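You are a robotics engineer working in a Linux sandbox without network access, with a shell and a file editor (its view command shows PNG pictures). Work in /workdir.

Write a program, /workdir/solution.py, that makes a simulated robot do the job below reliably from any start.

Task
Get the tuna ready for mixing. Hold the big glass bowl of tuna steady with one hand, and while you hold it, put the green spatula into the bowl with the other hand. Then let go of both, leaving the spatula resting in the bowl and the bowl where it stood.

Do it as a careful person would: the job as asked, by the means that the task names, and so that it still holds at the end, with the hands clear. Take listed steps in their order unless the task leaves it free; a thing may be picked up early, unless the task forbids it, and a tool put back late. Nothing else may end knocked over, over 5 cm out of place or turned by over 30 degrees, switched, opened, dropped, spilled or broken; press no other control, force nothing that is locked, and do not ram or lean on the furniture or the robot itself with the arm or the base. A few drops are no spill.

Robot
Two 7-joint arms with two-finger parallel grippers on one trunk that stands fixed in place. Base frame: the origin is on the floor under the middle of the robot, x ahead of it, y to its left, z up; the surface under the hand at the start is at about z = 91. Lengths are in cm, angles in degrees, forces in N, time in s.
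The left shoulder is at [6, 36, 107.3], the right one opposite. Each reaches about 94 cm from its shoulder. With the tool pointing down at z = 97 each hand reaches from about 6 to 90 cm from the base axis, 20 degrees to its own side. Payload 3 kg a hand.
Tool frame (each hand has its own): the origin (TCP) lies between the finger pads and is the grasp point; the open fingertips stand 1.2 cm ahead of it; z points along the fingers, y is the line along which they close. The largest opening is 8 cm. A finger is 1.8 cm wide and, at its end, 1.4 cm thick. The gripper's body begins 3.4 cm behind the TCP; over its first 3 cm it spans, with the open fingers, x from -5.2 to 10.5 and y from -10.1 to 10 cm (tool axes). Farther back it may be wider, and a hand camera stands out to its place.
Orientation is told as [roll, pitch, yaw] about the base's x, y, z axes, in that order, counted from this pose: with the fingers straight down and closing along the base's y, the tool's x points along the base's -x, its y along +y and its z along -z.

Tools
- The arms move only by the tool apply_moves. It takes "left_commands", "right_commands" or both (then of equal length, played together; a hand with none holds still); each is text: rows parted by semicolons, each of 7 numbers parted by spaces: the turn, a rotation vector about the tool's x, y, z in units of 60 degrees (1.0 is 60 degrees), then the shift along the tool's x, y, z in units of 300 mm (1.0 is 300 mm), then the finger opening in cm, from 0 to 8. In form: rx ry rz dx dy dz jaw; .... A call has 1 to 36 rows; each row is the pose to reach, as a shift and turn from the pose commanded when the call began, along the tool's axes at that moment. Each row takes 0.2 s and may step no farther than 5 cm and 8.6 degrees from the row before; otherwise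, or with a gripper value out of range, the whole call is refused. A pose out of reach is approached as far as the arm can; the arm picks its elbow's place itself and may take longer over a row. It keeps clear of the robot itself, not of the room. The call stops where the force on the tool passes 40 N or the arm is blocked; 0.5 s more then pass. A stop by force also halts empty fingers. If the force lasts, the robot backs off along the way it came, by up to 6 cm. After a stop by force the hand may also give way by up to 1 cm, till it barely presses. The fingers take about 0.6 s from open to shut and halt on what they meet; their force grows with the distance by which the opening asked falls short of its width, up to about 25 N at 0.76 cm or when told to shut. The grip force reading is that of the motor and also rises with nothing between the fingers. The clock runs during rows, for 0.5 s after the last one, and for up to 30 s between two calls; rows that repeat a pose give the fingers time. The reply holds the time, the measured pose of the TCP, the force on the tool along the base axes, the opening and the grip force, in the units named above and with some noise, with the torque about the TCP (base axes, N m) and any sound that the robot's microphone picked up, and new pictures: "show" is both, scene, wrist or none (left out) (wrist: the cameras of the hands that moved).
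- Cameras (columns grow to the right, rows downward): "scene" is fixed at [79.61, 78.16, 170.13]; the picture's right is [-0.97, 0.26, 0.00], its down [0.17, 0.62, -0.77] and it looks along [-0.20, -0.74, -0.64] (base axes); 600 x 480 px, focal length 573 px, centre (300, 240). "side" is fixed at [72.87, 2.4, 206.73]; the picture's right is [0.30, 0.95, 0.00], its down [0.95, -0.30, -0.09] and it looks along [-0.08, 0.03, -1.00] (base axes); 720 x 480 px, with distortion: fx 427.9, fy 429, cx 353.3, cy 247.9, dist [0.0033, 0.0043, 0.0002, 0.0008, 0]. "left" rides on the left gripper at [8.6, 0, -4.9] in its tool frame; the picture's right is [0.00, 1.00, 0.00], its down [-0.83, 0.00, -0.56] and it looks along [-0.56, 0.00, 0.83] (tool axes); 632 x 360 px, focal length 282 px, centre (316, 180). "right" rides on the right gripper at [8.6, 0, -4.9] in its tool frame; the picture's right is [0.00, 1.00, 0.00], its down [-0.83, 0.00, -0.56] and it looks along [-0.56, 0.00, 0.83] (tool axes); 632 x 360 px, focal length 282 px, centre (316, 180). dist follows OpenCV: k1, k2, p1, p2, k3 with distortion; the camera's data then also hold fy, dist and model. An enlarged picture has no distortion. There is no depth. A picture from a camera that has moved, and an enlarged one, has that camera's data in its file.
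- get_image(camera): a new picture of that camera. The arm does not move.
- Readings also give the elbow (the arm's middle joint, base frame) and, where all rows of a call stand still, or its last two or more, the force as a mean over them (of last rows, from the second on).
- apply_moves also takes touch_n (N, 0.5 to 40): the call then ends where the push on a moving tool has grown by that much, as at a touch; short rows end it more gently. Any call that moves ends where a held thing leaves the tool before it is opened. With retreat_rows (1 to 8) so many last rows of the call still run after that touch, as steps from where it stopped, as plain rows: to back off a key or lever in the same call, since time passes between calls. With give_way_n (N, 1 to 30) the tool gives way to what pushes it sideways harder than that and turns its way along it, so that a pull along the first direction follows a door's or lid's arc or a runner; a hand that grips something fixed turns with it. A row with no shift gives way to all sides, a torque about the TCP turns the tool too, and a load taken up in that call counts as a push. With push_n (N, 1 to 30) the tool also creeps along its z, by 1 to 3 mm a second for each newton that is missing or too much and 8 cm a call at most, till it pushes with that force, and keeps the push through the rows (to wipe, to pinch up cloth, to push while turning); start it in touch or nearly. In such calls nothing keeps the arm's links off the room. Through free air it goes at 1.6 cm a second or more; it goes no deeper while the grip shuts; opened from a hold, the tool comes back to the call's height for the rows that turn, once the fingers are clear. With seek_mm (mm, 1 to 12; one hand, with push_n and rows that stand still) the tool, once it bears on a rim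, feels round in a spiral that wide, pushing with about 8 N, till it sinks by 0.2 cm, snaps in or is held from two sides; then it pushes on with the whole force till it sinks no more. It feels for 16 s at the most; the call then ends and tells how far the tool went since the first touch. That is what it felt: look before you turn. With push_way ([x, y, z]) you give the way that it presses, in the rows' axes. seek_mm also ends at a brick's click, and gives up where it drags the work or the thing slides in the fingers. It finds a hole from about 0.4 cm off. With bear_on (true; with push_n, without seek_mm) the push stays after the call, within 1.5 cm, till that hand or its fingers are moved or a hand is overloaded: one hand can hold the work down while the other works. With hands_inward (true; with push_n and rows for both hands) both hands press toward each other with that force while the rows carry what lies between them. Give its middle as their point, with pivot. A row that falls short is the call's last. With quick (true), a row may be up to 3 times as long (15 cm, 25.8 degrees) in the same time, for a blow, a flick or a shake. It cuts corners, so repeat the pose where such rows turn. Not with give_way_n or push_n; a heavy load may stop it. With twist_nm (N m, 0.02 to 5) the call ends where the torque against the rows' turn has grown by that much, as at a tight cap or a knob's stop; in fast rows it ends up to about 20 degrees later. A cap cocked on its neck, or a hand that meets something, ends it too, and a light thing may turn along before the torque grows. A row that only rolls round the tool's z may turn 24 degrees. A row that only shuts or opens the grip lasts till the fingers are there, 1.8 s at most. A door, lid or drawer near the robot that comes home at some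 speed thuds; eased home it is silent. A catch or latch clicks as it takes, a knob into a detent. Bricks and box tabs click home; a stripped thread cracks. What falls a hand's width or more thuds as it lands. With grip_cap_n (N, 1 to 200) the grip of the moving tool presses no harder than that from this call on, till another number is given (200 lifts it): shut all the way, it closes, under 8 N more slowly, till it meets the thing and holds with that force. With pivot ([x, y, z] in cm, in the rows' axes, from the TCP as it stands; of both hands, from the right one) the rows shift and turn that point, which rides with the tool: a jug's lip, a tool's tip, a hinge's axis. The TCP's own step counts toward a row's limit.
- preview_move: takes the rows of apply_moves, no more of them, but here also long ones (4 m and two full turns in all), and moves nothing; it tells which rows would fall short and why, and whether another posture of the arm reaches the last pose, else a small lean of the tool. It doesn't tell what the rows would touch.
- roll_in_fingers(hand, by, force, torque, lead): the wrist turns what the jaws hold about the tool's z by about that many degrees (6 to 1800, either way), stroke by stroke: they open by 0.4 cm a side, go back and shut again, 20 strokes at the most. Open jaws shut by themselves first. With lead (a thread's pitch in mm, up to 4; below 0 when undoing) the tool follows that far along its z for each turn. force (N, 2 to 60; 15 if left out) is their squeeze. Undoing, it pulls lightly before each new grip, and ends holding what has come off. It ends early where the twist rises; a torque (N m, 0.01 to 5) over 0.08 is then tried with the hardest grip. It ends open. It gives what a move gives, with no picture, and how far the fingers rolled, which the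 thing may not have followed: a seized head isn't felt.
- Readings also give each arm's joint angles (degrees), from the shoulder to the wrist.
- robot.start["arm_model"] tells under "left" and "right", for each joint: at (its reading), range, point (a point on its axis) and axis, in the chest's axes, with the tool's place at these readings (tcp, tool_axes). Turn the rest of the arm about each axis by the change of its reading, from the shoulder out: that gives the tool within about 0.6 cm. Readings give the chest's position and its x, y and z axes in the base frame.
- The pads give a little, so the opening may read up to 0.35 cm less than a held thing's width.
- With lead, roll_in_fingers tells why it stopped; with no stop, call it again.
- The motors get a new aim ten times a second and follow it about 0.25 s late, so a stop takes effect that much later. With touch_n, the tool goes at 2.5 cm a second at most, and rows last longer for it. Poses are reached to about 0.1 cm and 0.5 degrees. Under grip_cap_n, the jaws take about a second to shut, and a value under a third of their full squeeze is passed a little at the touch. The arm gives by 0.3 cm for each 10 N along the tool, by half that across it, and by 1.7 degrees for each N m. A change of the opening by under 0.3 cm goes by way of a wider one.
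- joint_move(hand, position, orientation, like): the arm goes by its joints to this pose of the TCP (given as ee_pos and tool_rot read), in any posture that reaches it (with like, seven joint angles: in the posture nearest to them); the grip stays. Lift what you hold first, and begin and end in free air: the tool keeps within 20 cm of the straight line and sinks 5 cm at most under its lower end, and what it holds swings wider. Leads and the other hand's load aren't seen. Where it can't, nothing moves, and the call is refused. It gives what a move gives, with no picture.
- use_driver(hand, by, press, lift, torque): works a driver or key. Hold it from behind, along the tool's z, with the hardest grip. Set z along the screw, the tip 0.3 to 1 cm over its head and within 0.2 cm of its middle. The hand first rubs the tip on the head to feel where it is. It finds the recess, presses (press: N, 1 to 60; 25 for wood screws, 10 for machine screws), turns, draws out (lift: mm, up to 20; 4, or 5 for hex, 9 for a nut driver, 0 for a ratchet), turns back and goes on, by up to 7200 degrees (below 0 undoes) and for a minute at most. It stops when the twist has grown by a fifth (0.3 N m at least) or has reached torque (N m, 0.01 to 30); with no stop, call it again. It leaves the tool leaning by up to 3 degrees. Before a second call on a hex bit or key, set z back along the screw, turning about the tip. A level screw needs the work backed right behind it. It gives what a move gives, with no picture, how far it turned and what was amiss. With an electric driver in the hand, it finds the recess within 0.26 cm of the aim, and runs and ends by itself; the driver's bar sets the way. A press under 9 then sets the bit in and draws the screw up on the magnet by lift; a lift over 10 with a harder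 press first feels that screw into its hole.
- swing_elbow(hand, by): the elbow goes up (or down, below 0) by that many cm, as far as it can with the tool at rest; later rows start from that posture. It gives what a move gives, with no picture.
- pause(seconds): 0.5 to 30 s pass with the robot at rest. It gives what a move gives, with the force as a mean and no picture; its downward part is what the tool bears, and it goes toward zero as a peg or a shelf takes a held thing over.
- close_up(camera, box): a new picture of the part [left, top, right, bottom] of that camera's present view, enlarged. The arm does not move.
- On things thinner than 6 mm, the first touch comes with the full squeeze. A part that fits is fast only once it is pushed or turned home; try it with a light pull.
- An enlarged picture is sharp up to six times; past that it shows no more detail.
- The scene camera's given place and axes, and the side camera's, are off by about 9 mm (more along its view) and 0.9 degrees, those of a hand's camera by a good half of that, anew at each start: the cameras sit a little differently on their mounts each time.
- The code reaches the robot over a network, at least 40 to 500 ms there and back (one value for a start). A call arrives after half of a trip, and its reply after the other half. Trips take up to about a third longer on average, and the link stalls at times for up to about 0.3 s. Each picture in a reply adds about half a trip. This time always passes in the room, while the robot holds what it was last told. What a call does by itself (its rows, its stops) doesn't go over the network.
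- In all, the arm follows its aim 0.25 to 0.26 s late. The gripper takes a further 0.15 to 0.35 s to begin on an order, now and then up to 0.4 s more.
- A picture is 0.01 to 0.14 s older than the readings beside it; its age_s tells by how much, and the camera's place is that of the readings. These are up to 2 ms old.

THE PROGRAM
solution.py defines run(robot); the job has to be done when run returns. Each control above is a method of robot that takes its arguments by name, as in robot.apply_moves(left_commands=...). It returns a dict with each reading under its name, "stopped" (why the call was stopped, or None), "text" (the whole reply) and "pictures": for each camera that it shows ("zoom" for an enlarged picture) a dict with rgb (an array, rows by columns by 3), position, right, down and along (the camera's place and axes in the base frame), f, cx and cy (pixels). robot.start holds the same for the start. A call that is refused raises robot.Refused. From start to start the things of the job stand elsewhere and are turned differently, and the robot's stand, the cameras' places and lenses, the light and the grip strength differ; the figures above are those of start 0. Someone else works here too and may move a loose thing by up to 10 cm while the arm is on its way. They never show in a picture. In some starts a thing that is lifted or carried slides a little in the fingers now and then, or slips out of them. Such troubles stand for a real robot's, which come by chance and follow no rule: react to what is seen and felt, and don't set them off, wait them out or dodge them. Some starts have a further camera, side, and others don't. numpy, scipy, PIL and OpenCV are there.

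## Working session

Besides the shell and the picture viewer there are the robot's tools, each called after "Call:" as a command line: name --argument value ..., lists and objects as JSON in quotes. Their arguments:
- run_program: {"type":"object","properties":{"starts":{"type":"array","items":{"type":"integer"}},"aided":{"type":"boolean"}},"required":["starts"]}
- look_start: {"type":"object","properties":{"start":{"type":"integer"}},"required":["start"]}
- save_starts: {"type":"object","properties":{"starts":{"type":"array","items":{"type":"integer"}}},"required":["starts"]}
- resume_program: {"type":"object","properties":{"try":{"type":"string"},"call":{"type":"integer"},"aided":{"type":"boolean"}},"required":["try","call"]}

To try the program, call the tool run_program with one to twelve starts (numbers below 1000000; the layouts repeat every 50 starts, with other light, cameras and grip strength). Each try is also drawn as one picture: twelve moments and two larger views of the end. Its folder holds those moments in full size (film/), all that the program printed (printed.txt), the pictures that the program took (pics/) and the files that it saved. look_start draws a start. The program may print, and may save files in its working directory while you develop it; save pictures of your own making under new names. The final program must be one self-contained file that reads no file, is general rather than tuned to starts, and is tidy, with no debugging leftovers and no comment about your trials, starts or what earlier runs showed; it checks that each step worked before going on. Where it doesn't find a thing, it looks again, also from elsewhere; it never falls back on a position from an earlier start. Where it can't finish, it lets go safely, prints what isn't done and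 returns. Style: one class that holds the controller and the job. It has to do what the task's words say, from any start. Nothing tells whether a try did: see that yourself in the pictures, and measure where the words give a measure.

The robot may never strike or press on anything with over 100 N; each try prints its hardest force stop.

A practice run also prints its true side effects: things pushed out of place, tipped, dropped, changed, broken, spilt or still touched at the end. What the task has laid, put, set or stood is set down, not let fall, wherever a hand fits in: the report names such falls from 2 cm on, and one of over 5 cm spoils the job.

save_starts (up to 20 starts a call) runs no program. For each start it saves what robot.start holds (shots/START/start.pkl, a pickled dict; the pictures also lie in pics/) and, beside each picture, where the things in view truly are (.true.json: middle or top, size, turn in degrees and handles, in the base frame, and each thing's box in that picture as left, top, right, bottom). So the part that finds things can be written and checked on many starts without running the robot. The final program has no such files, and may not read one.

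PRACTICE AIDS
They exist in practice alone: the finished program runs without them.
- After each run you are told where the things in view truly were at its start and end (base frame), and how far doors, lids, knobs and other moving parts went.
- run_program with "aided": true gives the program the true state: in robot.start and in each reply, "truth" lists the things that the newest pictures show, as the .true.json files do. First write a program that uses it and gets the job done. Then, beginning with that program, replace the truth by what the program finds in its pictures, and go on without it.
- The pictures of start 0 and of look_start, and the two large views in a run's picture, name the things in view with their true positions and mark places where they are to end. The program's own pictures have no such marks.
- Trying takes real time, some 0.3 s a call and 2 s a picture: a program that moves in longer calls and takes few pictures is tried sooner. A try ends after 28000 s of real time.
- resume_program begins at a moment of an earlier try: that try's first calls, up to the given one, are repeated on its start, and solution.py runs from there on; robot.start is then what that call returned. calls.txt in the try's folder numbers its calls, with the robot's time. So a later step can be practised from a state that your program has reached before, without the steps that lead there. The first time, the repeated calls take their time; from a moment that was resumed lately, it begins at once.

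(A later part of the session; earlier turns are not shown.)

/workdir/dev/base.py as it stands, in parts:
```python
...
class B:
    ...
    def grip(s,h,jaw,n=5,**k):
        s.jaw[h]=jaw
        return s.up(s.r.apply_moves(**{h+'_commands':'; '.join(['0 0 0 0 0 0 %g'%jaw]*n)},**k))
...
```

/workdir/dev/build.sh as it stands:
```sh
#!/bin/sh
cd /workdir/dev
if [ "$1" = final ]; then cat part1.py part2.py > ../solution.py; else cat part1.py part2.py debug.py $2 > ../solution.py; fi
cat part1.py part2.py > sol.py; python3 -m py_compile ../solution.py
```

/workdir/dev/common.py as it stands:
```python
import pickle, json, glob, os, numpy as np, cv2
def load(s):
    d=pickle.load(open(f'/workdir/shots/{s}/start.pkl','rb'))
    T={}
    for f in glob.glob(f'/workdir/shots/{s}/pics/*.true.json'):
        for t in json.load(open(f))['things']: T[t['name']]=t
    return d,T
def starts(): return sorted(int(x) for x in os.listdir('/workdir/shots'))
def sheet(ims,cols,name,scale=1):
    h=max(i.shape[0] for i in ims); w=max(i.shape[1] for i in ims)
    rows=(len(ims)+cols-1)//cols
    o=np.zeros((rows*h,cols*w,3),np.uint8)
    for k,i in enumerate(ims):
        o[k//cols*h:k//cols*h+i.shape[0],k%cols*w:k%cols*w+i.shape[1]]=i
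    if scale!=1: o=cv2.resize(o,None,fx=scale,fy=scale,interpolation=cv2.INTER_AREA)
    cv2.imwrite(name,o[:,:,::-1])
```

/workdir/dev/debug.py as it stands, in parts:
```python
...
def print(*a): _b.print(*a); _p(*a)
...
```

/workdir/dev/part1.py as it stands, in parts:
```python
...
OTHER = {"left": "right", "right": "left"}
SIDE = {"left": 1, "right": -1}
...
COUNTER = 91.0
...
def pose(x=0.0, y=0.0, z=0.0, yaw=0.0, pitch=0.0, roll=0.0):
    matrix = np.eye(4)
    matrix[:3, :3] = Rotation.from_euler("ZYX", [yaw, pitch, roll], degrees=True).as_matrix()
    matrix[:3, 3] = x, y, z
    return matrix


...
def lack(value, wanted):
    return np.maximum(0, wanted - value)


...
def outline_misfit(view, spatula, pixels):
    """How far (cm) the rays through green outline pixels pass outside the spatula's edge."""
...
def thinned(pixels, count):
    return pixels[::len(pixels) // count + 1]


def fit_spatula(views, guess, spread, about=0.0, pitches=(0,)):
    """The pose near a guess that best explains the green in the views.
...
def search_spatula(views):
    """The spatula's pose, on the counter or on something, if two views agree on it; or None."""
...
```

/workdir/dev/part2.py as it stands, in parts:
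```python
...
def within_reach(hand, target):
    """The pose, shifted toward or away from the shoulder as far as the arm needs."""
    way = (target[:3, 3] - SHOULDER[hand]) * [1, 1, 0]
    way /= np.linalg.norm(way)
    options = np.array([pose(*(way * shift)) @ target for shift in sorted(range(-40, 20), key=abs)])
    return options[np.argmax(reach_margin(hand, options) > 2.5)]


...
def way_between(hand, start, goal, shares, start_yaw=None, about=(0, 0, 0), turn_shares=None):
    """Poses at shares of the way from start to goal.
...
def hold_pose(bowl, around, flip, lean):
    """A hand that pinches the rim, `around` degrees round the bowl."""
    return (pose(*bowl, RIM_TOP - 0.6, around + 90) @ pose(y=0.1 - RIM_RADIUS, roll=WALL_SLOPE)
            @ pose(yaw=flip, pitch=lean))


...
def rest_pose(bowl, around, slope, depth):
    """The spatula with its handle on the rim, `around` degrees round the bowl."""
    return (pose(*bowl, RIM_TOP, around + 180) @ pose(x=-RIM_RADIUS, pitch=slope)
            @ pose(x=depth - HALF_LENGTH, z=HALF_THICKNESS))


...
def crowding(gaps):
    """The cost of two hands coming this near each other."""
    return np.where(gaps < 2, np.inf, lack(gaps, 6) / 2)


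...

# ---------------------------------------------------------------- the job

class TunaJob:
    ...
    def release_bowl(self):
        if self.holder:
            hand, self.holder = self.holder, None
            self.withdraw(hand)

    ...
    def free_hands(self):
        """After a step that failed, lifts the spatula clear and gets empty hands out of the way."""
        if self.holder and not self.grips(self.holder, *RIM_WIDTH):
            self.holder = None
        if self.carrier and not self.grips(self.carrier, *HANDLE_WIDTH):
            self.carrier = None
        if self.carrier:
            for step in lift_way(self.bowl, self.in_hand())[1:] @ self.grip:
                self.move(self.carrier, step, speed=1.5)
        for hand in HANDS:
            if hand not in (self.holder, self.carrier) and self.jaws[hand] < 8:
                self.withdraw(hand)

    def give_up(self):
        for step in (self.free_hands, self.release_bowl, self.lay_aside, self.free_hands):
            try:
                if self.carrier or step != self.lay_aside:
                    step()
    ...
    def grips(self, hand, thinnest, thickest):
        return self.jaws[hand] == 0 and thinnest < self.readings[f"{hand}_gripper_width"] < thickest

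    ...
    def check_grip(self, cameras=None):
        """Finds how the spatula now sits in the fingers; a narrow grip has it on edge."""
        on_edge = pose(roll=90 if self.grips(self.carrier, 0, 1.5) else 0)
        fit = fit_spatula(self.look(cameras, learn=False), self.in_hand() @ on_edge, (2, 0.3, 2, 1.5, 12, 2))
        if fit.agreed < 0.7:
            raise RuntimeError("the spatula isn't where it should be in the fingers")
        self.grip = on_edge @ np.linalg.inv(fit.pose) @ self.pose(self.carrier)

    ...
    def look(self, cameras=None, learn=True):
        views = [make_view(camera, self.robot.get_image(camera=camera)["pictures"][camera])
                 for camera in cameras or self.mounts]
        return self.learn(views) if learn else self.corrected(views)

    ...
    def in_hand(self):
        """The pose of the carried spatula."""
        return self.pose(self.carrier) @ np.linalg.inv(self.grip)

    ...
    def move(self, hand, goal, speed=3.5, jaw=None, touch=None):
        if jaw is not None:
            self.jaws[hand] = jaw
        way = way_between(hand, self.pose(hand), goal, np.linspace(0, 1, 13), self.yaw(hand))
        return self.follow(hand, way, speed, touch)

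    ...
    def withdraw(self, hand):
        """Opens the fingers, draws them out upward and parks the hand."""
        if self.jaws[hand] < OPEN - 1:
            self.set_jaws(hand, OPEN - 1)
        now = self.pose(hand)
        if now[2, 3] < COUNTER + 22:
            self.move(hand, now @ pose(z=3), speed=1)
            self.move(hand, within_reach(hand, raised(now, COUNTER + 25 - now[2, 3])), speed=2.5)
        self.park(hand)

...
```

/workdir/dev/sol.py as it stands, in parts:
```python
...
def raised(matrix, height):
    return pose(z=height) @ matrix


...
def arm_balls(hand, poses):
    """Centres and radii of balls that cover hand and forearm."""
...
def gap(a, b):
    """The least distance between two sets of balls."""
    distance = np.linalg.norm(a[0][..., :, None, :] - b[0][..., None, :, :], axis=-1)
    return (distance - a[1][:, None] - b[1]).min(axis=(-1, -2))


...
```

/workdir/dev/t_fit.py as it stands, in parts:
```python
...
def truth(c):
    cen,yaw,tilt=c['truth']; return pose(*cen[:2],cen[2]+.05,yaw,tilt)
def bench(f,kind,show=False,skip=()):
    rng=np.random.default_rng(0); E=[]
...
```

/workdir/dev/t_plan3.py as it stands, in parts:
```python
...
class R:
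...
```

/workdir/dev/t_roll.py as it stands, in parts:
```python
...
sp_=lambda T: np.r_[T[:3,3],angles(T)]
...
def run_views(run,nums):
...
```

View /workdir/view/show.png

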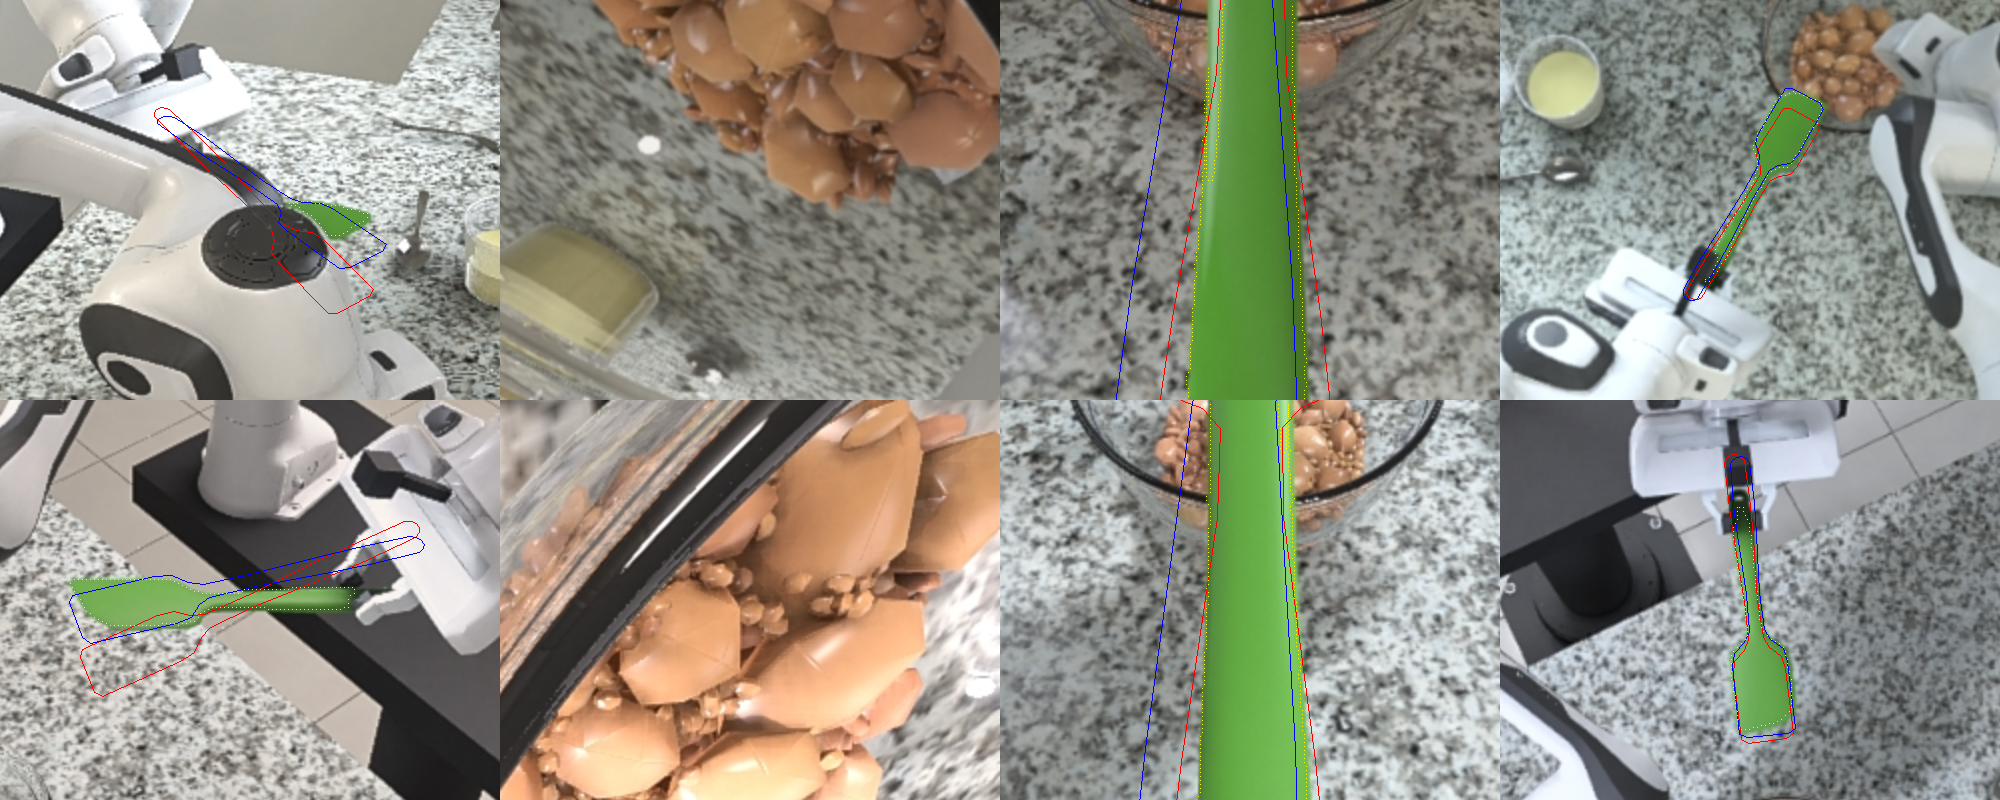

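```bash
cd /workdir/dev && python3 - <<'EOF'
s=open('t_fit.py').read()
s=s.replace("""    cen,yaw,tilt=c['truth']; return pose(*cen[:2],cen[2]+.05,yaw,tilt)""","""    cen,yaw,tilt=c['truth']
    return min((pose(*cen[:2],cen[2]+.05,yaw,s*tilt) for s in (1,-1)),key=lambda T: sum(np.minimum(abs(outline_misfit(v,T,thinned(np.vstack(v.outlines),100))),1).mean() for v in c['views'] if v.outlines))""")
open('t_fit.py','w').write(s)
EOF
cat > t_fit4.py <<'EOF'
from t_fit import *
print('grip',bench(lambda V,g: fit_spatula(V,g,(1,.3,.3,1.5,10,2),-9,(0,-9,9)).pose,'grip'))
print('grip, no side',bench(lambda V,g: fit_spatula(V,g,(1,.3,.3,1.5,10,2),-9,(0,-9,9)).pose,'grip',skip=('side',)))
print('grip, hands only',bench(lambda V,g: fit_spatula(V,g,(1,.3,.3,1.5,10,2),-9,(0,-9,9)).pose,'grip',skip=('side','scene')))
print('grip 1 start',bench(lambda V,g: fit_spatula(V,g,(1,.3,.3,1.5,10,2),-9).pose,'grip'))
for c in C:
    T=truth(c)
    f=fit_spatula(c['views'],T,(1,.3,.3,1.5,10,2),-9,(0,-9,9)) if c['kind']=='grip' else fit_spatula(c['views'],T,(2,2,0,8,0,0))
    if f.agreed<.93: print(c['run'],c['n'],c['kind'],len(c['views']),round(f.agreed,2),round(f.shown,2))
EOF
python3 t_fit4.py; sed -i 's/f\.sure,//' t_roll.py; python3 - <<'EOF'
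import os; os.chdir('/workdir/dev')
import sys; sys.path.insert(0,'.')
from t_roll import *
V=run_views('007_start1',range(91,95))
t=time.time(); f=search_spatula(V); print(None if f is None else sp_(f), time.time()-t)
EOF
grep -n "green spatula" -A0 /workdir/runs/007_start1/printed.txt | tail -3; tail -5 /workdir/runs/007_start1/printed.txt | cut -c1-300
```

```text
grip [[0.24, 0.75, 1.23], [0.06, 0.23, 0.32], [0.06, 0.18, 0.27], [0.26, 0.64, 1.19], [0.86, 2.69, 5.42], [0.06, 0.37, 3.02]]
grip, no side [[0.29, 0.9, 1.23], [0.06, 0.23, 0.32], [0.06, 0.18, 0.29], [0.27, 0.59, 1.18], [1.02, 2.87, 5.42], [0.06, 0.3, 3.19]]
grip, hands only [[0.3, 0.93, 1.26], [0.06, 0.23, 0.32], [0.07, 0.19, 0.29], [0.27, 0.58, 1.19], [1.5, 3.1, 5.42], [0.04, 0.13, 4.01]]
grip 1 start [[0.25, 0.83, 4.49], [0.05, 0.18, 0.32], [0.08, 0.24, 1.27], [0.25, 0.55, 1.19], [1.04, 3.53, 16.37], [0.06, 0.37, 3.02]]
[ 88.77  -6.86 100.51 -31.48  21.17  69.4 ] 0.3390531539916992
[74 102s] survey bowl [ 90.06 -14.63] ([90.1, -14.7, 96.3], 97.0, 0) spat [ 89.83  -8.4  100.83 -37.37  14.06   7.51] ([88.8, -7.3, 100.6], -33.0, 116)
   preview every row is in reach
[87 117s] survey bowl [ 90.13 -14.81] ([90.1, -14.7, 96.3], 97.0, 0) spat [ 89.69  -8.2  100.72 -36.01  16.15  12.3 ] ([88.8, -7.3, 100.6], -33.0, 116)
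Done: the spatula rests in the bowl and both hands are clear.
cpu 15.3
```

```bash
cd /workdir/runs/010_start11 && head -30 log.txt | cut -c1-330; ls; ls film
```

```text
[0 0s] survey bowl [82.75  2.56] ([82.7, 2.2, 96.3], 25.0, 0) spat [ 38.13  23.98  91.55 -57.79   0.     0.  ] ([37.9, 24.1, 91.5], -58.0, 0)
[1 0s] option ('right', 23, (5, 180)) 5.1
[6 10s] spat [ 38.05  24.18  91.55 -57.1    0.     0.  ] ([37.9, 24.1, 91.5], -58.0, 0) agreed 1.00
[9 16s] spat [ 37.54  24.88  91.55 -57.38   0.     0.  ] ([37.9, 24.1, 91.5], -58.0, 0) agreed 1.00
[13 22s] spat [ 36.77  26.1   91.55 -57.46   0.     0.  ] ([37.9, 24.1, 91.5], -58.0, 0) agreed 1.00
[14 25s] jaws 0 right [ 32.67  32.5   92.32 122.6    4.9    0.  ] w 2.13 41.1 F [0.5, -0.1, 0.5] M [-0.01, 0.0, 0.01] [52.2, 47.4, 25.7, 72.7, -24.3, 68.0, -41.7]
[16 26s] grip [  -6.75   -0.      0.91 -179.68   -2.34   -0.04] spat [ 36.32  26.81  94.3  -57.73  -7.33   0.21] ([37.9, 24.2, 93.5], -58.0, 0) agreed 1.00
[18 28s] grip [  -5.89   -0.03    0.95 -179.66   -4.29   -0.04] spat [ 35.79  27.5  104.85 -57.73  -9.49  -0.08] ([37.8, 24.1, 104.0], -58.0, 0) agreed 1.00
[20 34s] hold left [110   0   0] spat [ 56.9   -6.97 111.17  20.25   8.01   0.11]
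[24 38s] bowl [82.57  2.25] ([82.7, 2.2, 96.3], 25.0, 0)
[28 41s] bowl [82.57  2.25] ([82.7, 2.2, 96.3], 25.0, 0)
[32 45s] bowl [82.63  2.25] ([82.7, 2.2, 96.3], 25.0, 0)
[34 52s] jaws 0 left [  78.49   13.46  101.06 -160.6     0.1    14.2 ] w 0.5 21.3 F [-0.9, -1.6, -0.7] M [-0.08, -0.08, -0.33] [20.2, 37.5, -7.4, 75.4, 18.7, 60.4, -154.4]
[38 52s] grip [ -7.37   0.12   1.11 178.88  -4.23   0.33] spat [ 58.21  -6.42 110.77  21.69   8.06   0.68] ([60.2, -5.8, 109.2], 20.0, 18) agreed 0.94
[45 64s] grip [  -9.72    0.      1.06 -179.19    4.72    1.61] spat [ 76.66  -0.11 102.35  18.06  17.04   0.98] ([76.8, 0.0, 102.5], 18.0, 18) agreed 1.00
[46 66s] before jaws 0 {'force': 3, 'rows': 10} right [  67.94   -3.11  105.65 -159.1   -10.9     1.4 ] w 2.12 41.3 F [-0.2, -0.5, -0.1] M [-0.01, 0.04, -0.01]
[48 68s]    true ([76.1, -0.1, 100.6], 20.0, 26)
[49 71s] before jaws 5.0 {} right [  67.93   -3.07  104.64 -159.2   -11.1     1.3 ] w 2.26 4.4 F [1.8, 1.0, -0.6] M [0.0, -0.01, 0.0]
[51 73s]    true ([76.4, 0.1, 100.3], 20.0, 27)
   call 52 t 74.7 ['right hand out of reach, approached as far as the arm can: row 5 (row 5: the arm would meet the other arm; short by 0.3 cm and 0.0 degrees)']
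   call 53 t 75.5 ['right hand out of reach, approached as far as the arm can: row 1 (row 1: the arm would meet the other arm; short by 0.6 cm and 0.0 degrees)']
Looking again: the right arm didn't get where it was sent (None)
   call 54 t 76.5 ['right hand out of reach, approached as far as the arm can: row 2 (row 2: the arm would meet the other arm; short by 0.7 cm and 0.0 degrees)']
Looking again: the right arm didn't get where it was sent (None)
   call 55 t 77.6 ['right hand out of reach, approached as far as the arm can: row 2 (row 2: the arm would meet the other arm; short by 0.8 cm and 0.0 degrees)']
Looking again: the right arm didn't get where it was sent (None)
   call 56 t 78.6 ['right hand out of reach, approached as far as the arm can: row 2 (row 2: the arm would meet the other arm; short by 0.8 cm and 0.0 degrees)']
Looking again: the right arm didn't get where it was sent (None)
   call 57 t 79.6 ['right hand out of reach, approached as far as the arm can: row 2 (row 2: the arm would meet the other arm; short by 0.7 cm and 0.0 degrees)']
Looking again: the right arm didn't get where it was sent (None)
calls.txt
film
film.png
log.txt
pics
printed.txt
solution.py
00_0s.png
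01_11s.png
02_21s.png
03_26s.png
04_39s.png
05_45s.png
06_52s.png
07_64s.png
08_77s.png
09_82s.png
10_97s.png
11_107s.png
```

View /workdir/runs/010_start11/film/08_77s.png

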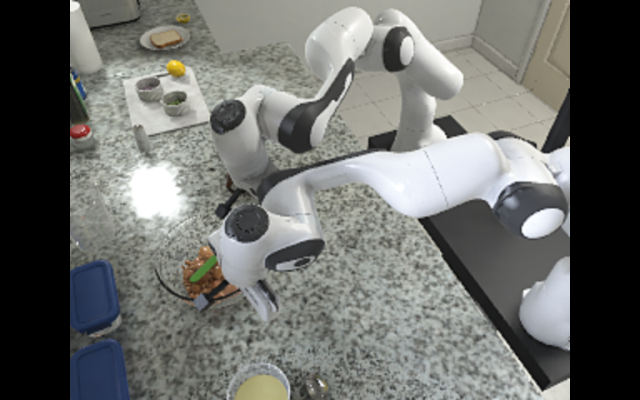

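```bash
cd /workdir/dev && ./build.sh dev && cat t_plan3.py && cat > t_gap.py <<'EOF'
from sol import *
np.set_printoptions(precision=1,suppress=True,linewidth=200)
L=pose(78.49,13.46,101.06,-160.6,.1,14.2); R=pose(67.93,-3.07,104.64,-159.2,-11.1,1.3)
print([round(float(gap(arm_balls('left',L),arm_balls('right',raised(R@pose(z=3),h)))),1) for h in (-3,0,2,4,6,8,10)])
a=arm_balls('left',L); b=arm_balls('right',raised(R@pose(z=3),6))
d=np.linalg.norm(a[0][:,None]-b[0],axis=-1)-a[1][:,None]-b[1]; print(np.unravel_index(d.argmin(),d.shape)); print(a[0][-5:],b[0][-5:])
EOF
python3 t_gap.py; grep -n "" /workdir/runs/010_start11/calls.txt | sed -n '50,54p' | cut -c1-200
```

```text
from common import *
from sol import *
import time,sys
np.set_printoptions(precision=1,suppress=True,linewidth=200)
sp_=lambda T: np.r_[T[:3,3],angles(T)]
class R:
    Refused=Exception
    def preview_move(s,**k): return {'text':''}
for s in (map(int,sys.argv[1:]) if sys.argv[1:] else range(20)):
    d,T=load(s); r=R(); r.start=d
    j=TunaJob(r); t=time.time(); V=j.learn([make_view(*e) for e in d['pictures'].items()]); j.survey(V); t1=time.time()-t
    o=j.choose_grip(); t2=time.time()-t-t1
    P=placings(o.hand,j.bowl,o.grip,hold_options(OTHER[o.hand],j.bowl))
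    out=''
    if P:
        p=P[0]; st=lift_way(j.bowl,j.spatula)[-1]
        w=carry_way(o.hand,o.grip,st,before_bowl(j.bowl,rest_pose(j.bowl,*p.rest)),j.bowl,park_pose(OTHER[o.hand]),None)
        tw=twist(o.hand,w.poses)
        out='place %.1f'%p.cost,p.hold,p.rest,'room %.1f twist %.0f..%.0f'%(w.room,tw[0],tw[-1])
    print(s,'%.1f %.1fs'%(t1,t2),o.name,'%.1f'%o.cost,*out)
[2.2, 2.8, 3.3, 4.1, 5.2, 5.3, 5.6]
(np.int64(6), np.int64(8))
[[ 68.3  20.5 120.2]
 [ 60.8  22.4 122.2]
 [ 53.3  24.2 124.3]
 [ 45.8  26.1 126.4]
 [ 38.3  28.  128.4]] [[ 64.4  -5.  135.9]
 [ 57.4  -8.7 136.1]
 [ 50.3 -12.5 136.2]
 [ 43.2 -16.2 136.4]
 [ 36.2 -20.  136.6]]
50:50 72.6 s apply_moves
51:51 73.0 s get_image
52:52 74.7 s apply_moves
53:53 75.5 s apply_moves
54:54 76.5 s apply_moves
```

```bash
cd /workdir/dev && python3 - <<'EOF'
s=open('part2.py').read()

s=s.replace('''    return np.where(gaps < 2, np.inf, lack(gaps, 6) / 2)''','''    return np.where(gaps < 3, np.inf, lack(gaps, 8) / 1.5)''')

s=s.replace('''# ---------------------------------------------------------------- the job
''','''def way_out(hand, start, other_hand):
    """A pose high over the start that the hand gets to with most room from the other arm."""
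    other = arm_balls(OTHER[hand], other_hand)
    goals = [within_reach(hand, pose(x, y * SIDE[hand], COUNTER + 25 - start[2, 3]) @ start)
             for x, y in ((0, 0), (0, 10), (-7, 7), (-10, 0), (7, 7))]
    return max(goals, key=lambda goal: np.minimum(
        gap(other, arm_balls(hand, way_between(hand, start, goal, np.linspace(0, 1, 7)))), 15).sum())


# ---------------------------------------------------------------- the job
''')

s=s.replace('''            self.move(hand, now @ pose(z=3), speed=1)
            self.move(hand, within_reach(hand, raised(now, COUNTER + 25 - now[2, 3])), speed=2.5)
''','''            self.move(hand, now @ pose(z=3), speed=1)
            self.move(hand, way_out(hand, self.pose(hand), self.pose(OTHER[hand])), speed=2.5)
''')

s=s.replace('''            if hand not in (self.holder, self.carrier) and self.jaws[hand] < 8:
                self.withdraw(hand)
''','''            if hand not in (self.holder, self.carrier) and self.jaws[hand] < 8:
                try:
                    self.withdraw(hand)
                except RuntimeError:
                    self.release_bowl()
                    self.withdraw(hand)
''')

s=s.replace('''        on_edge = pose(roll=90 if self.grips(self.carrier, 0, 1.5) else 0)
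        fit = fit_spatula(self.look(cameras, learn=False), self.in_hand() @ on_edge, (2, 0.3, 2, 1.5, 12, 2))
''','''        narrow = self.grips(self.carrier, 0, 1.5)
        on_edge = pose(roll=90 if narrow else 0)
        spread = (1, 0.3, 0.3, 10, 1.5, 5) if narrow else (1, 0.3, 0.3, 1.5, 10, 2)
        fit = fit_spatula(self.look(cameras, learn=False), self.in_hand() @ on_edge, spread,
                          about=self.grip[0, 3], pitches=(0, -9, 9))
''')
open('part2.py','w').write(s)
s=open('t_plan3.py').read()
s=s.replace("out='place %.1f'%p.cost,","g=gap(arm_balls(OTHER[o.hand],hold_pose(j.bowl,*p.hold)),arm_balls(o.hand,rest_pose(j.bowl,*p.rest)@o.grip)); out='gap %.1f place %.1f'%(g,p.cost),")
open('t_plan3.py','w').write(s)
EOF
./build.sh dev; python3 t_plan3.py
```

```text
0 1.2 0.6s ('right', 23, (20, 0)) 0.0 gap 8.6 place 0.0 [140   0   0] [-120.    20.    19.5] room 20.2 twist -33..16
1 1.1 0.2s ('left', 23, (35, 180)) 5.3 gap 5.5 place 3.3 [-130  180    0] [150.   12.   19.5] room 22.1 twist 19..-133
2 1.1 1.8s ('right', 23, (20, 0)) 0.0 gap 12.1 place 0.0 [80  0  0] [-90.   20.   19.5] room 10.7 twist 1..40
3 1.2 1.3s ('left', 23, (10, 0)) 1.4 gap 9.9 place 0.0 [-100    0    0] [130.   20.   19.5] room 16.8 twist -6..10
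4 1.2 2.0s ('left', 23, (35, 180)) 2.0 gap 8.1 place 0.0 [-70   0   0] [150.   20.   19.5] room 14.4 twist 69..-121
5 1.1 1.5s ('right', 23, (20, 0)) 0.0 gap 12.0 place 0.0 [100   0   0] [-100.    20.    19.5] room 13.8 twist -18..36
6 1.1 1.2s ('left', 20.5, (20, 0)) 2.5 gap 11.7 place 0.0 [-100    0    0] [110.  20.  17.] room 18.5 twist 9..-16
7 1.2 0.8s ('left', 20.5, (20, 180)) 8.1 gap 4.5 place 3.2 [-110    0    0] [150.  16.  17.] room -1.2 twist 108..-136
8 1.2 1.0s ('left', 23, (35, 180)) 3.9 gap 5.1 place 1.9 [-110  180    0] [160.   20.   19.5] room 22.4 twist -5..-130
9 1.0 0.6s ('right', 23, (20, 0)) 0.0 gap 8.6 place 0.0 [140   0   0] [-120.    20.    19.5] room 19.8 twist -2..16
10 0.8 1.7s ('right', 23, (20, 0)) 0.0 gap 12.1 place 0.0 [100   0   0] [-90.   20.   19.5] room 6.1 twist 12..49
11 1.2 0.9s ('right', 23, (5, 180)) 7.0 gap 3.6 place 5.0 [110   0   0] [-150.    12.    19.5] room 8.1 twist 9..141
12 1.2 0.8s ('right', 23, (20, 0)) 0.0 gap 10.1 place 0.0 [120   0   0] [-120.    20.    19.5] room 19.3 twist 41..9
13 1.0 1.6s ('right', 23, (20, 0)) 0.0 gap 12.2 place 0.0 [90  0  0] [-90.   20.   19.5] room 6.5 twist -33..47
14 1.0 0.6s ('left', 23, (20, 0)) 4.8 gap 9.1 place 0.8 [-120  180    0] [140.   16.   19.5] room 17.4 twist -121..25
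15 1.0 0.6s ('left', 23, (20, 0)) 0.2 gap 7.7 place 0.2 [-130  180    0] [140.   20.   19.5] room 26.5 twist -99..18
16 1.0 1.2s ('left', 23, (35, 180)) 3.3 gap 6.6 place 1.3 [-100    0    0] [150.   20.   19.5] room 26.4 twist 7..-140
17 1.3 0.2s ('left', 23, (35, 180)) 5.3 gap 5.5 place 3.3 [-130  180    0] [150.   12.   19.5] room 22.9 twist -63..-133
18 1.1 1.4s ('left', 23, (20, 0)) 0.0 gap 12.0 place 0.0 [-100    0    0] [100.   20.   19.5] room 11.2 twist -50..-35
19 1.2 0.4s ('right', 23, (20, 0)) 2.9 gap 7.8 place 2.9 [130   0  10] [-140.    12.    19.5] room 10.8 twist -1..-17
```

Call:
run_program --starts '[0,2,4,5,6,7,9,10,11,12]' --aided true

```text
start 0: the program crashed; ended at 27 s after 16 calls; force stops 0; side effects: spatula is still touched; spatula does not stay where it was left; picture: runs/011_start0/film.png
truly, at the start (base frame, cm): glass mixing bowl middle [85.8, -8.1, 96.3], turned -58.0 degrees; green spatula middle [50.7, 21.4, 91.5], turned 63.0 degrees; pepper mill middle [77.8, -38.8, 94.1], turned -17.0 degrees
truly, at the end (base frame, cm): glass mixing bowl middle [85.8, -8.1, 96.3], turned -58.0 degrees; green spatula middle [50.7, 21.4, 93.3], turned 62.0 degrees; mayonnaise spoon middle [80.0, 37.0, 91.9], turned -82.0 degrees
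truly, parts that move: top base unit drawer slides from 0 (shut) to 475 (open) mm: 0 at the start, 0 to 0 on the way, 0 at the end
Traceback (most recent call last):
  File "solution.py", line 1243, in run
    t = _time.process_time(); j = JOB(_Spy(robot)); j.run(); _p('cpu %.1f' % (_time.process_time() - t))
                                                    ~~~~~^^
  File "solution.py", line 775, in run
    self.attempt(views)
    ~~~~~~~~~~~~^^^^^^^
  File "solution.py", line 792, in attempt
    self.pick_up(self.choose_grip())
    ~~~~~~~~~~~~^^^^^^^^^^^^^^^^^^^^
  File "solution.py", line 848, in pick_up
    self.check_grip([hand] if flat else None)
    ~~~~~~~~~~~~~~~^^^^^^^^^^^^^^^^^^^^^^^^^^
  File "solution.py", line 1225, in check_grip
    try: super().check_grip(*a)
         ~~~~~~~~~~~~~~~~~~^^^^
  File "solution.py", line 978, in check_grip
    fit = fit_spatula(self.look(cameras, learn=False), self.in_hand() @ on_edge, spread,
TypeError: fit_spatula() got an unexpected keyword argument 'about'

start 2: the program crashed; ended at 23 s after 16 calls; force stops 0; side effects: spatula is still touched; picture: runs/011_start2/film.png
truly, at the start (base frame, cm): glass mixing bowl middle [74.3, 3.4, 96.3], turned 11.0 degrees; green spatula middle [38.2, 19.9, 91.5], turned 101.0 degrees; mayonnaise spoon middle [70.0, 42.0, 91.9], turned -82.0 degrees; pepper mill middle [67.8, -33.8, 94.1], turned -17.0 degrees; tub of fresh mayonnaise middle [82.0, 35.0, 95.1], turned -90.0 degrees
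truly, at the end (base frame, cm): glass mixing bowl middle [74.3, 3.4, 96.3], turned 11.0 degrees; green spatula middle [38.2, 19.8, 93.5], turned 102.0 degrees; mayonnaise spoon middle [70.0, 42.0, 91.9], turned -82.0 degrees
Traceback (most recent call last):
  File "solution.py", line 1243, in run
    t = _time.process_time(); j = JOB(_Spy(robot)); j.run(); _p('cpu %.1f' % (_time.process_time() - t))
                                                    ~~~~~^^
  File "solution.py", line 775, in run
    self.attempt(views)
    ~~~~~~~~~~~~^^^^^^^
  File "solution.py", line 792, in attempt
    self.pick_up(self.choose_grip())
    ~~~~~~~~~~~~^^^^^^^^^^^^^^^^^^^^
  File "solution.py", line 848, in pick_up
    self.check_grip([hand] if flat else None)
    ~~~~~~~~~~~~~~~^^^^^^^^^^^^^^^^^^^^^^^^^^
  File "solution.py", line 1225, in check_grip
    try: super().check_grip(*a)
         ~~~~~~~~~~~~~~~~~~^^^^
  File "solution.py", line 978, in check_grip
    fit = fit_spatula(self.look(cameras, learn=False), self.in_hand() @ on_edge, spread,
TypeError: fit_spatula() got an unexpected keyword argument 'about'

start 4: the program crashed; ended at 28 s after 16 calls; force stops 0; side effects: spatula is still touched; picture: runs/011_start4/film.png
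truly, at the start (base frame, cm): glass mixing bowl middle [63.7, -8.1, 96.3], turned 85.0 degrees; green spatula middle [43.0, 25.4, 91.5], turned -166.0 degrees; mayonnaise spoon middle [70.0, 37.0, 91.9], turned -82.0 degrees
truly, at the end (base frame, cm): glass mixing bowl middle [63.7, -8.1, 96.3], turned 85.0 degrees; green spatula middle [43.0, 25.4, 93.5], turned -167.0 degrees; mayonnaise spoon middle [70.0, 37.0, 91.9], turned -82.0 degrees; top base unit drawer middle [53.7, 44.7, 78.0], slid to 0.0 (shut 0.0, open 47.5); tub of fresh mayonnaise middle [82.0, 30.0, 95.1], turned -90.0 degrees; second base unit drawer middle [53.7, 44.7, 63.6], slid to 0.0 (shut 0.0, open 47.5); tub lid middle [84.0, 44.0, 91.5], turned -90.0 degrees; fork middle [70.0, 61.0, 92.1], turned -10.0 degrees; grind nut of the pepper mill middle [62.6, -55.6, 94.1], turned to 135.0 degrees (shut 0.0, open 270.0); head of the pepper mill middle [63.6, -52.4, 94.1], turned to 0.0 degrees (shut 0.0, open 360.0)
truly, parts that move: grind nut of the pepper mill turns from 0 (shut) to 270 (open) degrees: 135 at the start, 135 to 135 on the way, 135 at the end; head of the pepper mill turns from 0 (shut) to 360 (open) degrees: 0 at the start, 0 to 0 on the way, 0 at the end; top base unit drawer slides from 0 (shut) to 475 (open) mm: 0 at the start, 0 to 0 on the way, 0 at the end; second base unit drawer slides from 0 (shut) to 475 (open) mm: 0 at the start, 0 to 0 on the way, 0 at the end
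Traceback (most recent call last):
  File "solution.py", line 1243, in run
    t = _time.process_time(); j = JOB(_Spy(robot)); j.run(); _p('cpu %.1f' % (_time.process_time() - t))
                                                    ~~~~~^^
  File "solution.py", line 775, in run
    self.attempt(views)
    ~~~~~~~~~~~~^^^^^^^
  File "solution.py", line 792, in attempt
    self.pick_up(self.choose_grip())
    ~~~~~~~~~~~~^^^^^^^^^^^^^^^^^^^^
  File "solution.py", line 848, in pick_up
    self.check_grip([hand] if flat else None)
    ~~~~~~~~~~~~~~~^^^^^^^^^^^^^^^^^^^^^^^^^^
  File "solution.py", line 1225, in check_grip
    try: super().check_grip(*a)
         ~~~~~~~~~~~~~~~~~~^^^^
  File "solution.py", line 978, in check_grip
    fit = fit_spatula(self.look(cameras, learn=False), self.in_hand() @ on_edge, spread,
TypeError: fit_spatula() got an unexpected keyword argument 'about'

start 5: the program crashed; ended at 26 s after 16 calls; force stops 0; side effects: spatula is still touched; spatula does not stay where it was left; picture: runs/011_start5/film.png
truly, at the start (base frame, cm): glass mixing bowl middle [78.7, -2.8, 96.3], turned -157.0 degrees; green spatula middle [47.8, 3.5, 91.5], turned 67.0 degrees; mayonnaise spoon middle [75.0, 42.0, 91.9], turned -82.0 degrees
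truly, at the end (base frame, cm): glass mixing bowl middle [78.7, -2.8, 96.3], turned -157.0 degrees; green spatula middle [47.8, 3.5, 92.9], turned 67.0 degrees; pepper mill middle [72.8, -33.8, 94.1], turned -17.0 degrees
Traceback (most recent call last):
  File "solution.py", line 1243, in run
    t = _time.process_time(); j = JOB(_Spy(robot)); j.run(); _p('cpu %.1f' % (_time.process_time() - t))
                                                    ~~~~~^^
  File "solution.py", line 775, in run
    self.attempt(views)
    ~~~~~~~~~~~~^^^^^^^
  File "solution.py", line 792, in attempt
    self.pick_up(self.choose_grip())
    ~~~~~~~~~~~~^^^^^^^^^^^^^^^^^^^^
  File "solution.py", line 848, in pick_up
    self.check_grip([hand] if flat else None)
    ~~~~~~~~~~~~~~~^^^^^^^^^^^^^^^^^^^^^^^^^^
  File "solution.py", line 1225, in check_grip
    try: super().check_grip(*a)
         ~~~~~~~~~~~~~~~~~~^^^^
  File "solution.py", line 978, in check_grip
    fit = fit_spatula(self.look(cameras, learn=False), self.in_hand() @ on_edge, spread,
TypeError: fit_spatula() got an unexpected keyword argument 'about'

start 6: the program crashed; ended at 55 s after 35 calls; force stops 1, the hardest at 40 N; side effects: spatula is still touched; picture: runs/011_start6/film.png
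truly, at the start (base frame, cm): glass mixing bowl middle [80.3, -4.8, 96.3], turned -76.0 degrees; green spatula middle [37.1, 2.1, 91.5], turned -78.0 degrees; pepper mill middle [67.8, -33.8, 94.1], turned -17.0 degrees; head of the pepper mill middle [63.6, -47.4, 94.1], turned to 0.0 degrees (shut 0.0, open 360.0); grind nut of the pepper mill middle [62.6, -50.6, 94.1], turned to 135.0 degrees (shut 0.0, open 270.0)
truly, at the end (base frame, cm): glass mixing bowl middle [80.3, -4.8, 96.3], turned -76.0 degrees; green spatula middle [37.1, 2.3, 92.5], turned -77.0 degrees; base unit drawer middle [53.7, -10.0, 78.0], slid to 0.0 (shut 0.0, open 47.5); grind nut of the pepper mill middle [62.6, -50.6, 94.1], turned to 135.0 degrees (shut 0.0, open 270.0); head of the pepper mill middle [63.6, -47.4, 94.1], turned to 0.0 degrees (shut 0.0, open 360.0)
truly, parts that move: head of the pepper mill turns from 0 (shut) to 360 (open) degrees: 0 at the start, 0 to 0 on the way, 0 at the end; grind nut of the pepper mill turns from 0 (shut) to 270 (open) degrees: 135 at the start, 135 to 135 on the way, 135 at the end; base unit drawer slides from 0 (shut) to 475 (open) mm: 0 at the start, 0 to 0 on the way, 0 at the end
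Looking again: the spatula is no longer where it was seen
Traceback (most recent call last):
  File "solution.py", line 1243, in run
    t = _time.process_time(); j = JOB(_Spy(robot)); j.run(); _p('cpu %.1f' % (_time.process_time() - t))
                                                    ~~~~~^^
  File "solution.py", line 775, in run
    self.attempt(views)
    ~~~~~~~~~~~~^^^^^^^
  File "solution.py", line 792, in attempt
    self.pick_up(self.choose_grip())
    ~~~~~~~~~~~~^^^^^^^^^^^^^^^^^^^^
  File "solution.py", line 848, in pick_up
    self.check_grip([hand] if flat else None)
    ~~~~~~~~~~~~~~~^^^^^^^^^^^^^^^^^^^^^^^^^^
  File "solution.py", line 1225, in check_grip
    try: super().check_grip(*a)
         ~~~~~~~~~~~~~~~~~~^^^^
  File "solution.py", line 978, in check_grip
    fit = fit_spatula(self.look(cameras, learn=False), self.in_hand() @ on_edge, spread,
TypeError: fit_spatula() got an unexpected keyword argument 'about'

start 7: the program crashed; ended at 26 s after 16 calls; force stops 0; side effects: spatula is still touched; picture: runs/011_start7/film.png
truly, at the start (base frame, cm): glass mixing bowl middle [84.8, -7.7, 96.3], turned 94.0 degrees; green spatula middle [55.9, -11.8, 91.5], turned -157.0 degrees; pepper mill middle [72.8, -43.8, 94.1], turned -17.0 degrees; head of the pepper mill middle [68.6, -57.4, 94.1], turned to 0.0 degrees (shut 0.0, open 360.0); grind nut of the pepper mill middle [67.6, -60.6, 94.1], turned to 135.0 degrees (shut 0.0, open 270.0)
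truly, at the end (base frame, cm): glass mixing bowl middle [84.8, -7.7, 96.3], turned 94.0 degrees; green spatula middle [55.8, -11.8, 93.5], turned -156.0 degrees; base unit drawer middle [58.7, -20.0, 78.0], slid to 0.0 (shut 0.0, open 47.5); pepper mill middle [72.8, -43.8, 94.1], turned -17.0 degrees; mayonnaise spoon middle [75.0, 32.0, 91.9], turned -82.0 degrees; tub of fresh mayonnaise middle [87.0, 25.0, 95.1], turned -90.0 degrees
truly, parts that move: head of the pepper mill turns from 0 (shut) to 360 (open) degrees: 0 at the start, 0 to 0 on the way, 0 at the end; grind nut of the pepper mill turns from 0 (shut) to 270 (open) degrees: 135 at the start, 135 to 135 on the way, 135 at the end; base unit drawer slides from 0 (shut) to 475 (open) mm: 0 at the start, 0 to 0 on the way, 0 at the end
Traceback (most recent call last):
  File "solution.py", line 1243, in run
    t = _time.process_time(); j = JOB(_Spy(robot)); j.run(); _p('cpu %.1f' % (_time.process_time() - t))
                                                    ~~~~~^^
  File "solution.py", line 775, in run
    self.attempt(views)
    ~~~~~~~~~~~~^^^^^^^
  File "solution.py", line 792, in attempt
    self.pick_up(self.choose_grip())
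    ~~~~~~~~~~~~^^^^^^^^^^^^^^^^^^^^
  File "solution.py", line 848, in pick_up
    self.check_grip([hand] if flat else None)
    ~~~~~~~~~~~~~~~^^^^^^^^^^^^^^^^^^^^^^^^^^
  File "solution.py", line 1225, in check_grip
    try: super().check_grip(*a)
         ~~~~~~~~~~~~~~~~~~^^^^
  File "solution.py", line 978, in check_grip
    fit = fit_spatula(self.look(cameras, learn=False), self.in_hand() @ on_edge, spread,
TypeError: fit_spatula() got an unexpected keyword argument 'about'

start 9: the program crashed; ended at 24 s after 16 calls; force stops 0; side effects: spatula is still touched; picture: runs/011_start9/film.png
truly, at the start (base frame, cm): glass mixing bowl middle [86.3, -7.6, 96.3], turned 124.0 degrees; green spatula middle [45.0, 0.0, 91.5], turned 80.0 degrees; pepper mill middle [72.8, -38.8, 94.1], turned -17.0 degrees; mayonnaise spoon middle [75.0, 37.0, 91.9], turned -82.0 degrees; head of the pepper mill middle [68.6, -52.4, 94.1], turned to 0.0 degrees (shut 0.0, open 360.0)
truly, at the end (base frame, cm): glass mixing bowl middle [86.3, -7.6, 96.3], turned 124.0 degrees; green spatula middle [45.0, 0.0, 93.5], turned 81.0 degrees; pepper mill middle [72.8, -38.8, 94.1], turned -17.0 degrees
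truly, parts that move: head of the pepper mill turns from 0 (shut) to 360 (open) degrees: 0 at the start, 0 to 0 on the way, 0 at the end
Traceback (most recent call last):
  File "solution.py", line 1243, in run
    t = _time.process_time(); j = JOB(_Spy(robot)); j.run(); _p('cpu %.1f' % (_time.process_time() - t))
                                                    ~~~~~^^
  File "solution.py", line 775, in run
    self.attempt(views)
    ~~~~~~~~~~~~^^^^^^^
  File "solution.py", line 792, in attempt
    self.pick_up(self.choose_grip())
    ~~~~~~~~~~~~^^^^^^^^^^^^^^^^^^^^
  File "solution.py", line 848, in pick_up
    self.check_grip([hand] if flat else None)
    ~~~~~~~~~~~~~~~^^^^^^^^^^^^^^^^^^^^^^^^^^
  File "solution.py", line 1225, in check_grip
    try: super().check_grip(*a)
         ~~~~~~~~~~~~~~~~~~^^^^
  File "solution.py", line 978, in check_grip
    fit = fit_spatula(self.look(cameras, learn=False), self.in_hand() @ on_edge, spread,
TypeError: fit_spatula() got an unexpected keyword argument 'about'

start 10: the program crashed; ended at 25 s after 16 calls; force stops 0; side effects: spatula is still touched; picture: runs/011_start10/film.png
truly, at the start (base frame, cm): glass mixing bowl middle [76.5, -7.0, 96.3], turned 75.0 degrees; green spatula middle [35.3, -3.2, 91.5], turned 96.0 degrees; pepper mill middle [67.8, -43.8, 94.1], turned -17.0 degrees
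truly, at the end (base frame, cm): glass mixing bowl middle [76.5, -7.0, 96.3], turned 75.0 degrees; green spatula middle [35.4, -3.3, 93.5], turned 96.0 degrees; base unit drawer middle [53.7, -20.0, 78.0], slid to 0.0 (shut 0.0, open 47.5); pepper mill middle [67.8, -43.8, 94.1], turned -17.0 degrees
truly, parts that move: base unit drawer slides from 0 (shut) to 475 (open) mm: 0 at the start, 0 to 0 on the way, 0 at the end
Traceback (most recent call last):
  File "solution.py", line 1243, in run
    t = _time.process_time(); j = JOB(_Spy(robot)); j.run(); _p('cpu %.1f' % (_time.process_time() - t))
                                                    ~~~~~^^
  File "solution.py", line 775, in run
    self.attempt(views)
    ~~~~~~~~~~~~^^^^^^^
  File "solution.py", line 792, in attempt
    self.pick_up(self.choose_grip())
    ~~~~~~~~~~~~^^^^^^^^^^^^^^^^^^^^
  File "solution.py", line 848, in pick_up
    self.check_grip([hand] if flat else None)
    ~~~~~~~~~~~~~~~^^^^^^^^^^^^^^^^^^^^^^^^^^
  File "solution.py", line 1225, in check_grip
    try: super().check_grip(*a)
         ~~~~~~~~~~~~~~~~~~^^^^
  File "solution.py", line 978, in check_grip
    fit = fit_spatula(self.look(cameras, learn=False), self.in_hand() @ on_edge, spread,
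TypeError: fit_spatula() got an unexpected keyword argument 'about'

start 11: the program crashed; ended at 26 s after 16 calls; force stops 0; side effects: spatula is still touched; picture: runs/011_start11/film.png
truly, at the start (base frame, cm): glass mixing bowl middle [82.7, 2.2, 96.3], turned 25.0 degrees; green spatula middle [37.9, 24.1, 91.5], turned -58.0 degrees; mayonnaise spoon middle [70.0, 42.0, 91.9], turned -82.0 degrees; tub of fresh mayonnaise middle [82.0, 35.0, 95.1], turned -90.0 degrees
truly, at the end (base frame, cm): glass mixing bowl middle [82.7, 2.2, 96.3], turned 25.0 degrees; green spatula middle [37.9, 24.1, 93.5], turned -58.0 degrees; mayonnaise spoon middle [70.0, 42.0, 91.9], turned -82.0 degrees
truly, parts that move: top base unit drawer slides from 0 (shut) to 475 (open) mm: 0 at the start, 0 to 0 on the way, 0 at the end
Traceback (most recent call last):
  File "solution.py", line 1243, in run
    t = _time.process_time(); j = JOB(_Spy(robot)); j.run(); _p('cpu %.1f' % (_time.process_time() - t))
                                                    ~~~~~^^
  File "solution.py", line 775, in run
    self.attempt(views)
    ~~~~~~~~~~~~^^^^^^^
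  File "solution.py", line 792, in attempt
    self.pick_up(self.choose_grip())
    ~~~~~~~~~~~~^^^^^^^^^^^^^^^^^^^^
  File "solution.py", line 848, in pick_up
    self.check_grip([hand] if flat else None)
    ~~~~~~~~~~~~~~~^^^^^^^^^^^^^^^^^^^^^^^^^^
  File "solution.py", line 1225, in check_grip
    try: super().check_grip(*a)
         ~~~~~~~~~~~~~~~~~~^^^^
  File "solution.py", line 978, in check_grip
    fit = fit_spatula(self.look(cameras, learn=False), self.in_hand() @ on_edge, spread,
TypeError: fit_spatula() got an unexpected keyword argument 'about'

start 12: the program crashed; ended at 30 s after 16 calls; force stops 0; side effects: spatula is still touched; picture: runs/011_start12/film.png
truly, at the start (base frame, cm): glass mixing bowl middle [84.0, -0.1, 96.3], turned -50.0 degrees; green spatula middle [49.8, 19.7, 91.5], turned 131.0 degrees; mayonnaise spoon middle [75.0, 37.0, 91.9], turned -82.0 degrees; pepper mill middle [72.8, -38.8, 94.1], turned -17.0 degrees
truly, at the end (base frame, cm): glass mixing bowl middle [84.0, -0.1, 96.3], turned -50.0 degrees; green spatula middle [49.8, 19.7, 93.5], turned 132.0 degrees; mayonnaise spoon middle [75.0, 37.0, 91.9], turned -82.0 degrees; tub of fresh mayonnaise middle [87.0, 30.0, 95.1], turned -90.0 degrees; top base unit drawer middle [58.7, 44.7, 78.0], slid to 0.0 (shut 0.0, open 47.5); second base unit drawer middle [58.7, 44.7, 63.6], slid to 0.0 (shut 0.0, open 47.5)
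truly, parts that move: base unit drawer slides from 0 (shut) to 475 (open) mm: 0 at the start, 0 to 0 on the way, 0 at the end; top base unit drawer slides from 0 (shut) to 475 (open) mm: 0 at the start, 0 to 0 on the way, 0 at the end; second base unit drawer slides from 0 (shut) to 475 (open) mm: 0 at the start, 0 to 0 on the way, 0 at the end
Traceback (most recent call last):
  File "solution.py", line 1243, in run
    t = _time.process_time(); j = JOB(_Spy(robot)); j.run(); _p('cpu %.1f' % (_time.process_time() - t))
                                                    ~~~~~^^
  File "solution.py", line 775, in run
    self.attempt(views)
    ~~~~~~~~~~~~^^^^^^^
  File "solution.py", line 792, in attempt
    self.pick_up(self.choose_grip())
    ~~~~~~~~~~~~^^^^^^^^^^^^^^^^^^^^
  File "solution.py", line 848, in pick_up
    self.check_grip([hand] if flat else None)
    ~~~~~~~~~~~~~~~^^^^^^^^^^^^^^^^^^^^^^^^^^
  File "solution.py", line 1225, in check_grip
    try: super().check_grip(*a)
         ~~~~~~~~~~~~~~~~~~^^^^
  File "solution.py", line 978, in check_grip
    fit = fit_spatula(self.look(cameras, learn=False), self.in_hand() @ on_edge, spread,
TypeError: fit_spatula() got an unexpected keyword argument 'about'
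```

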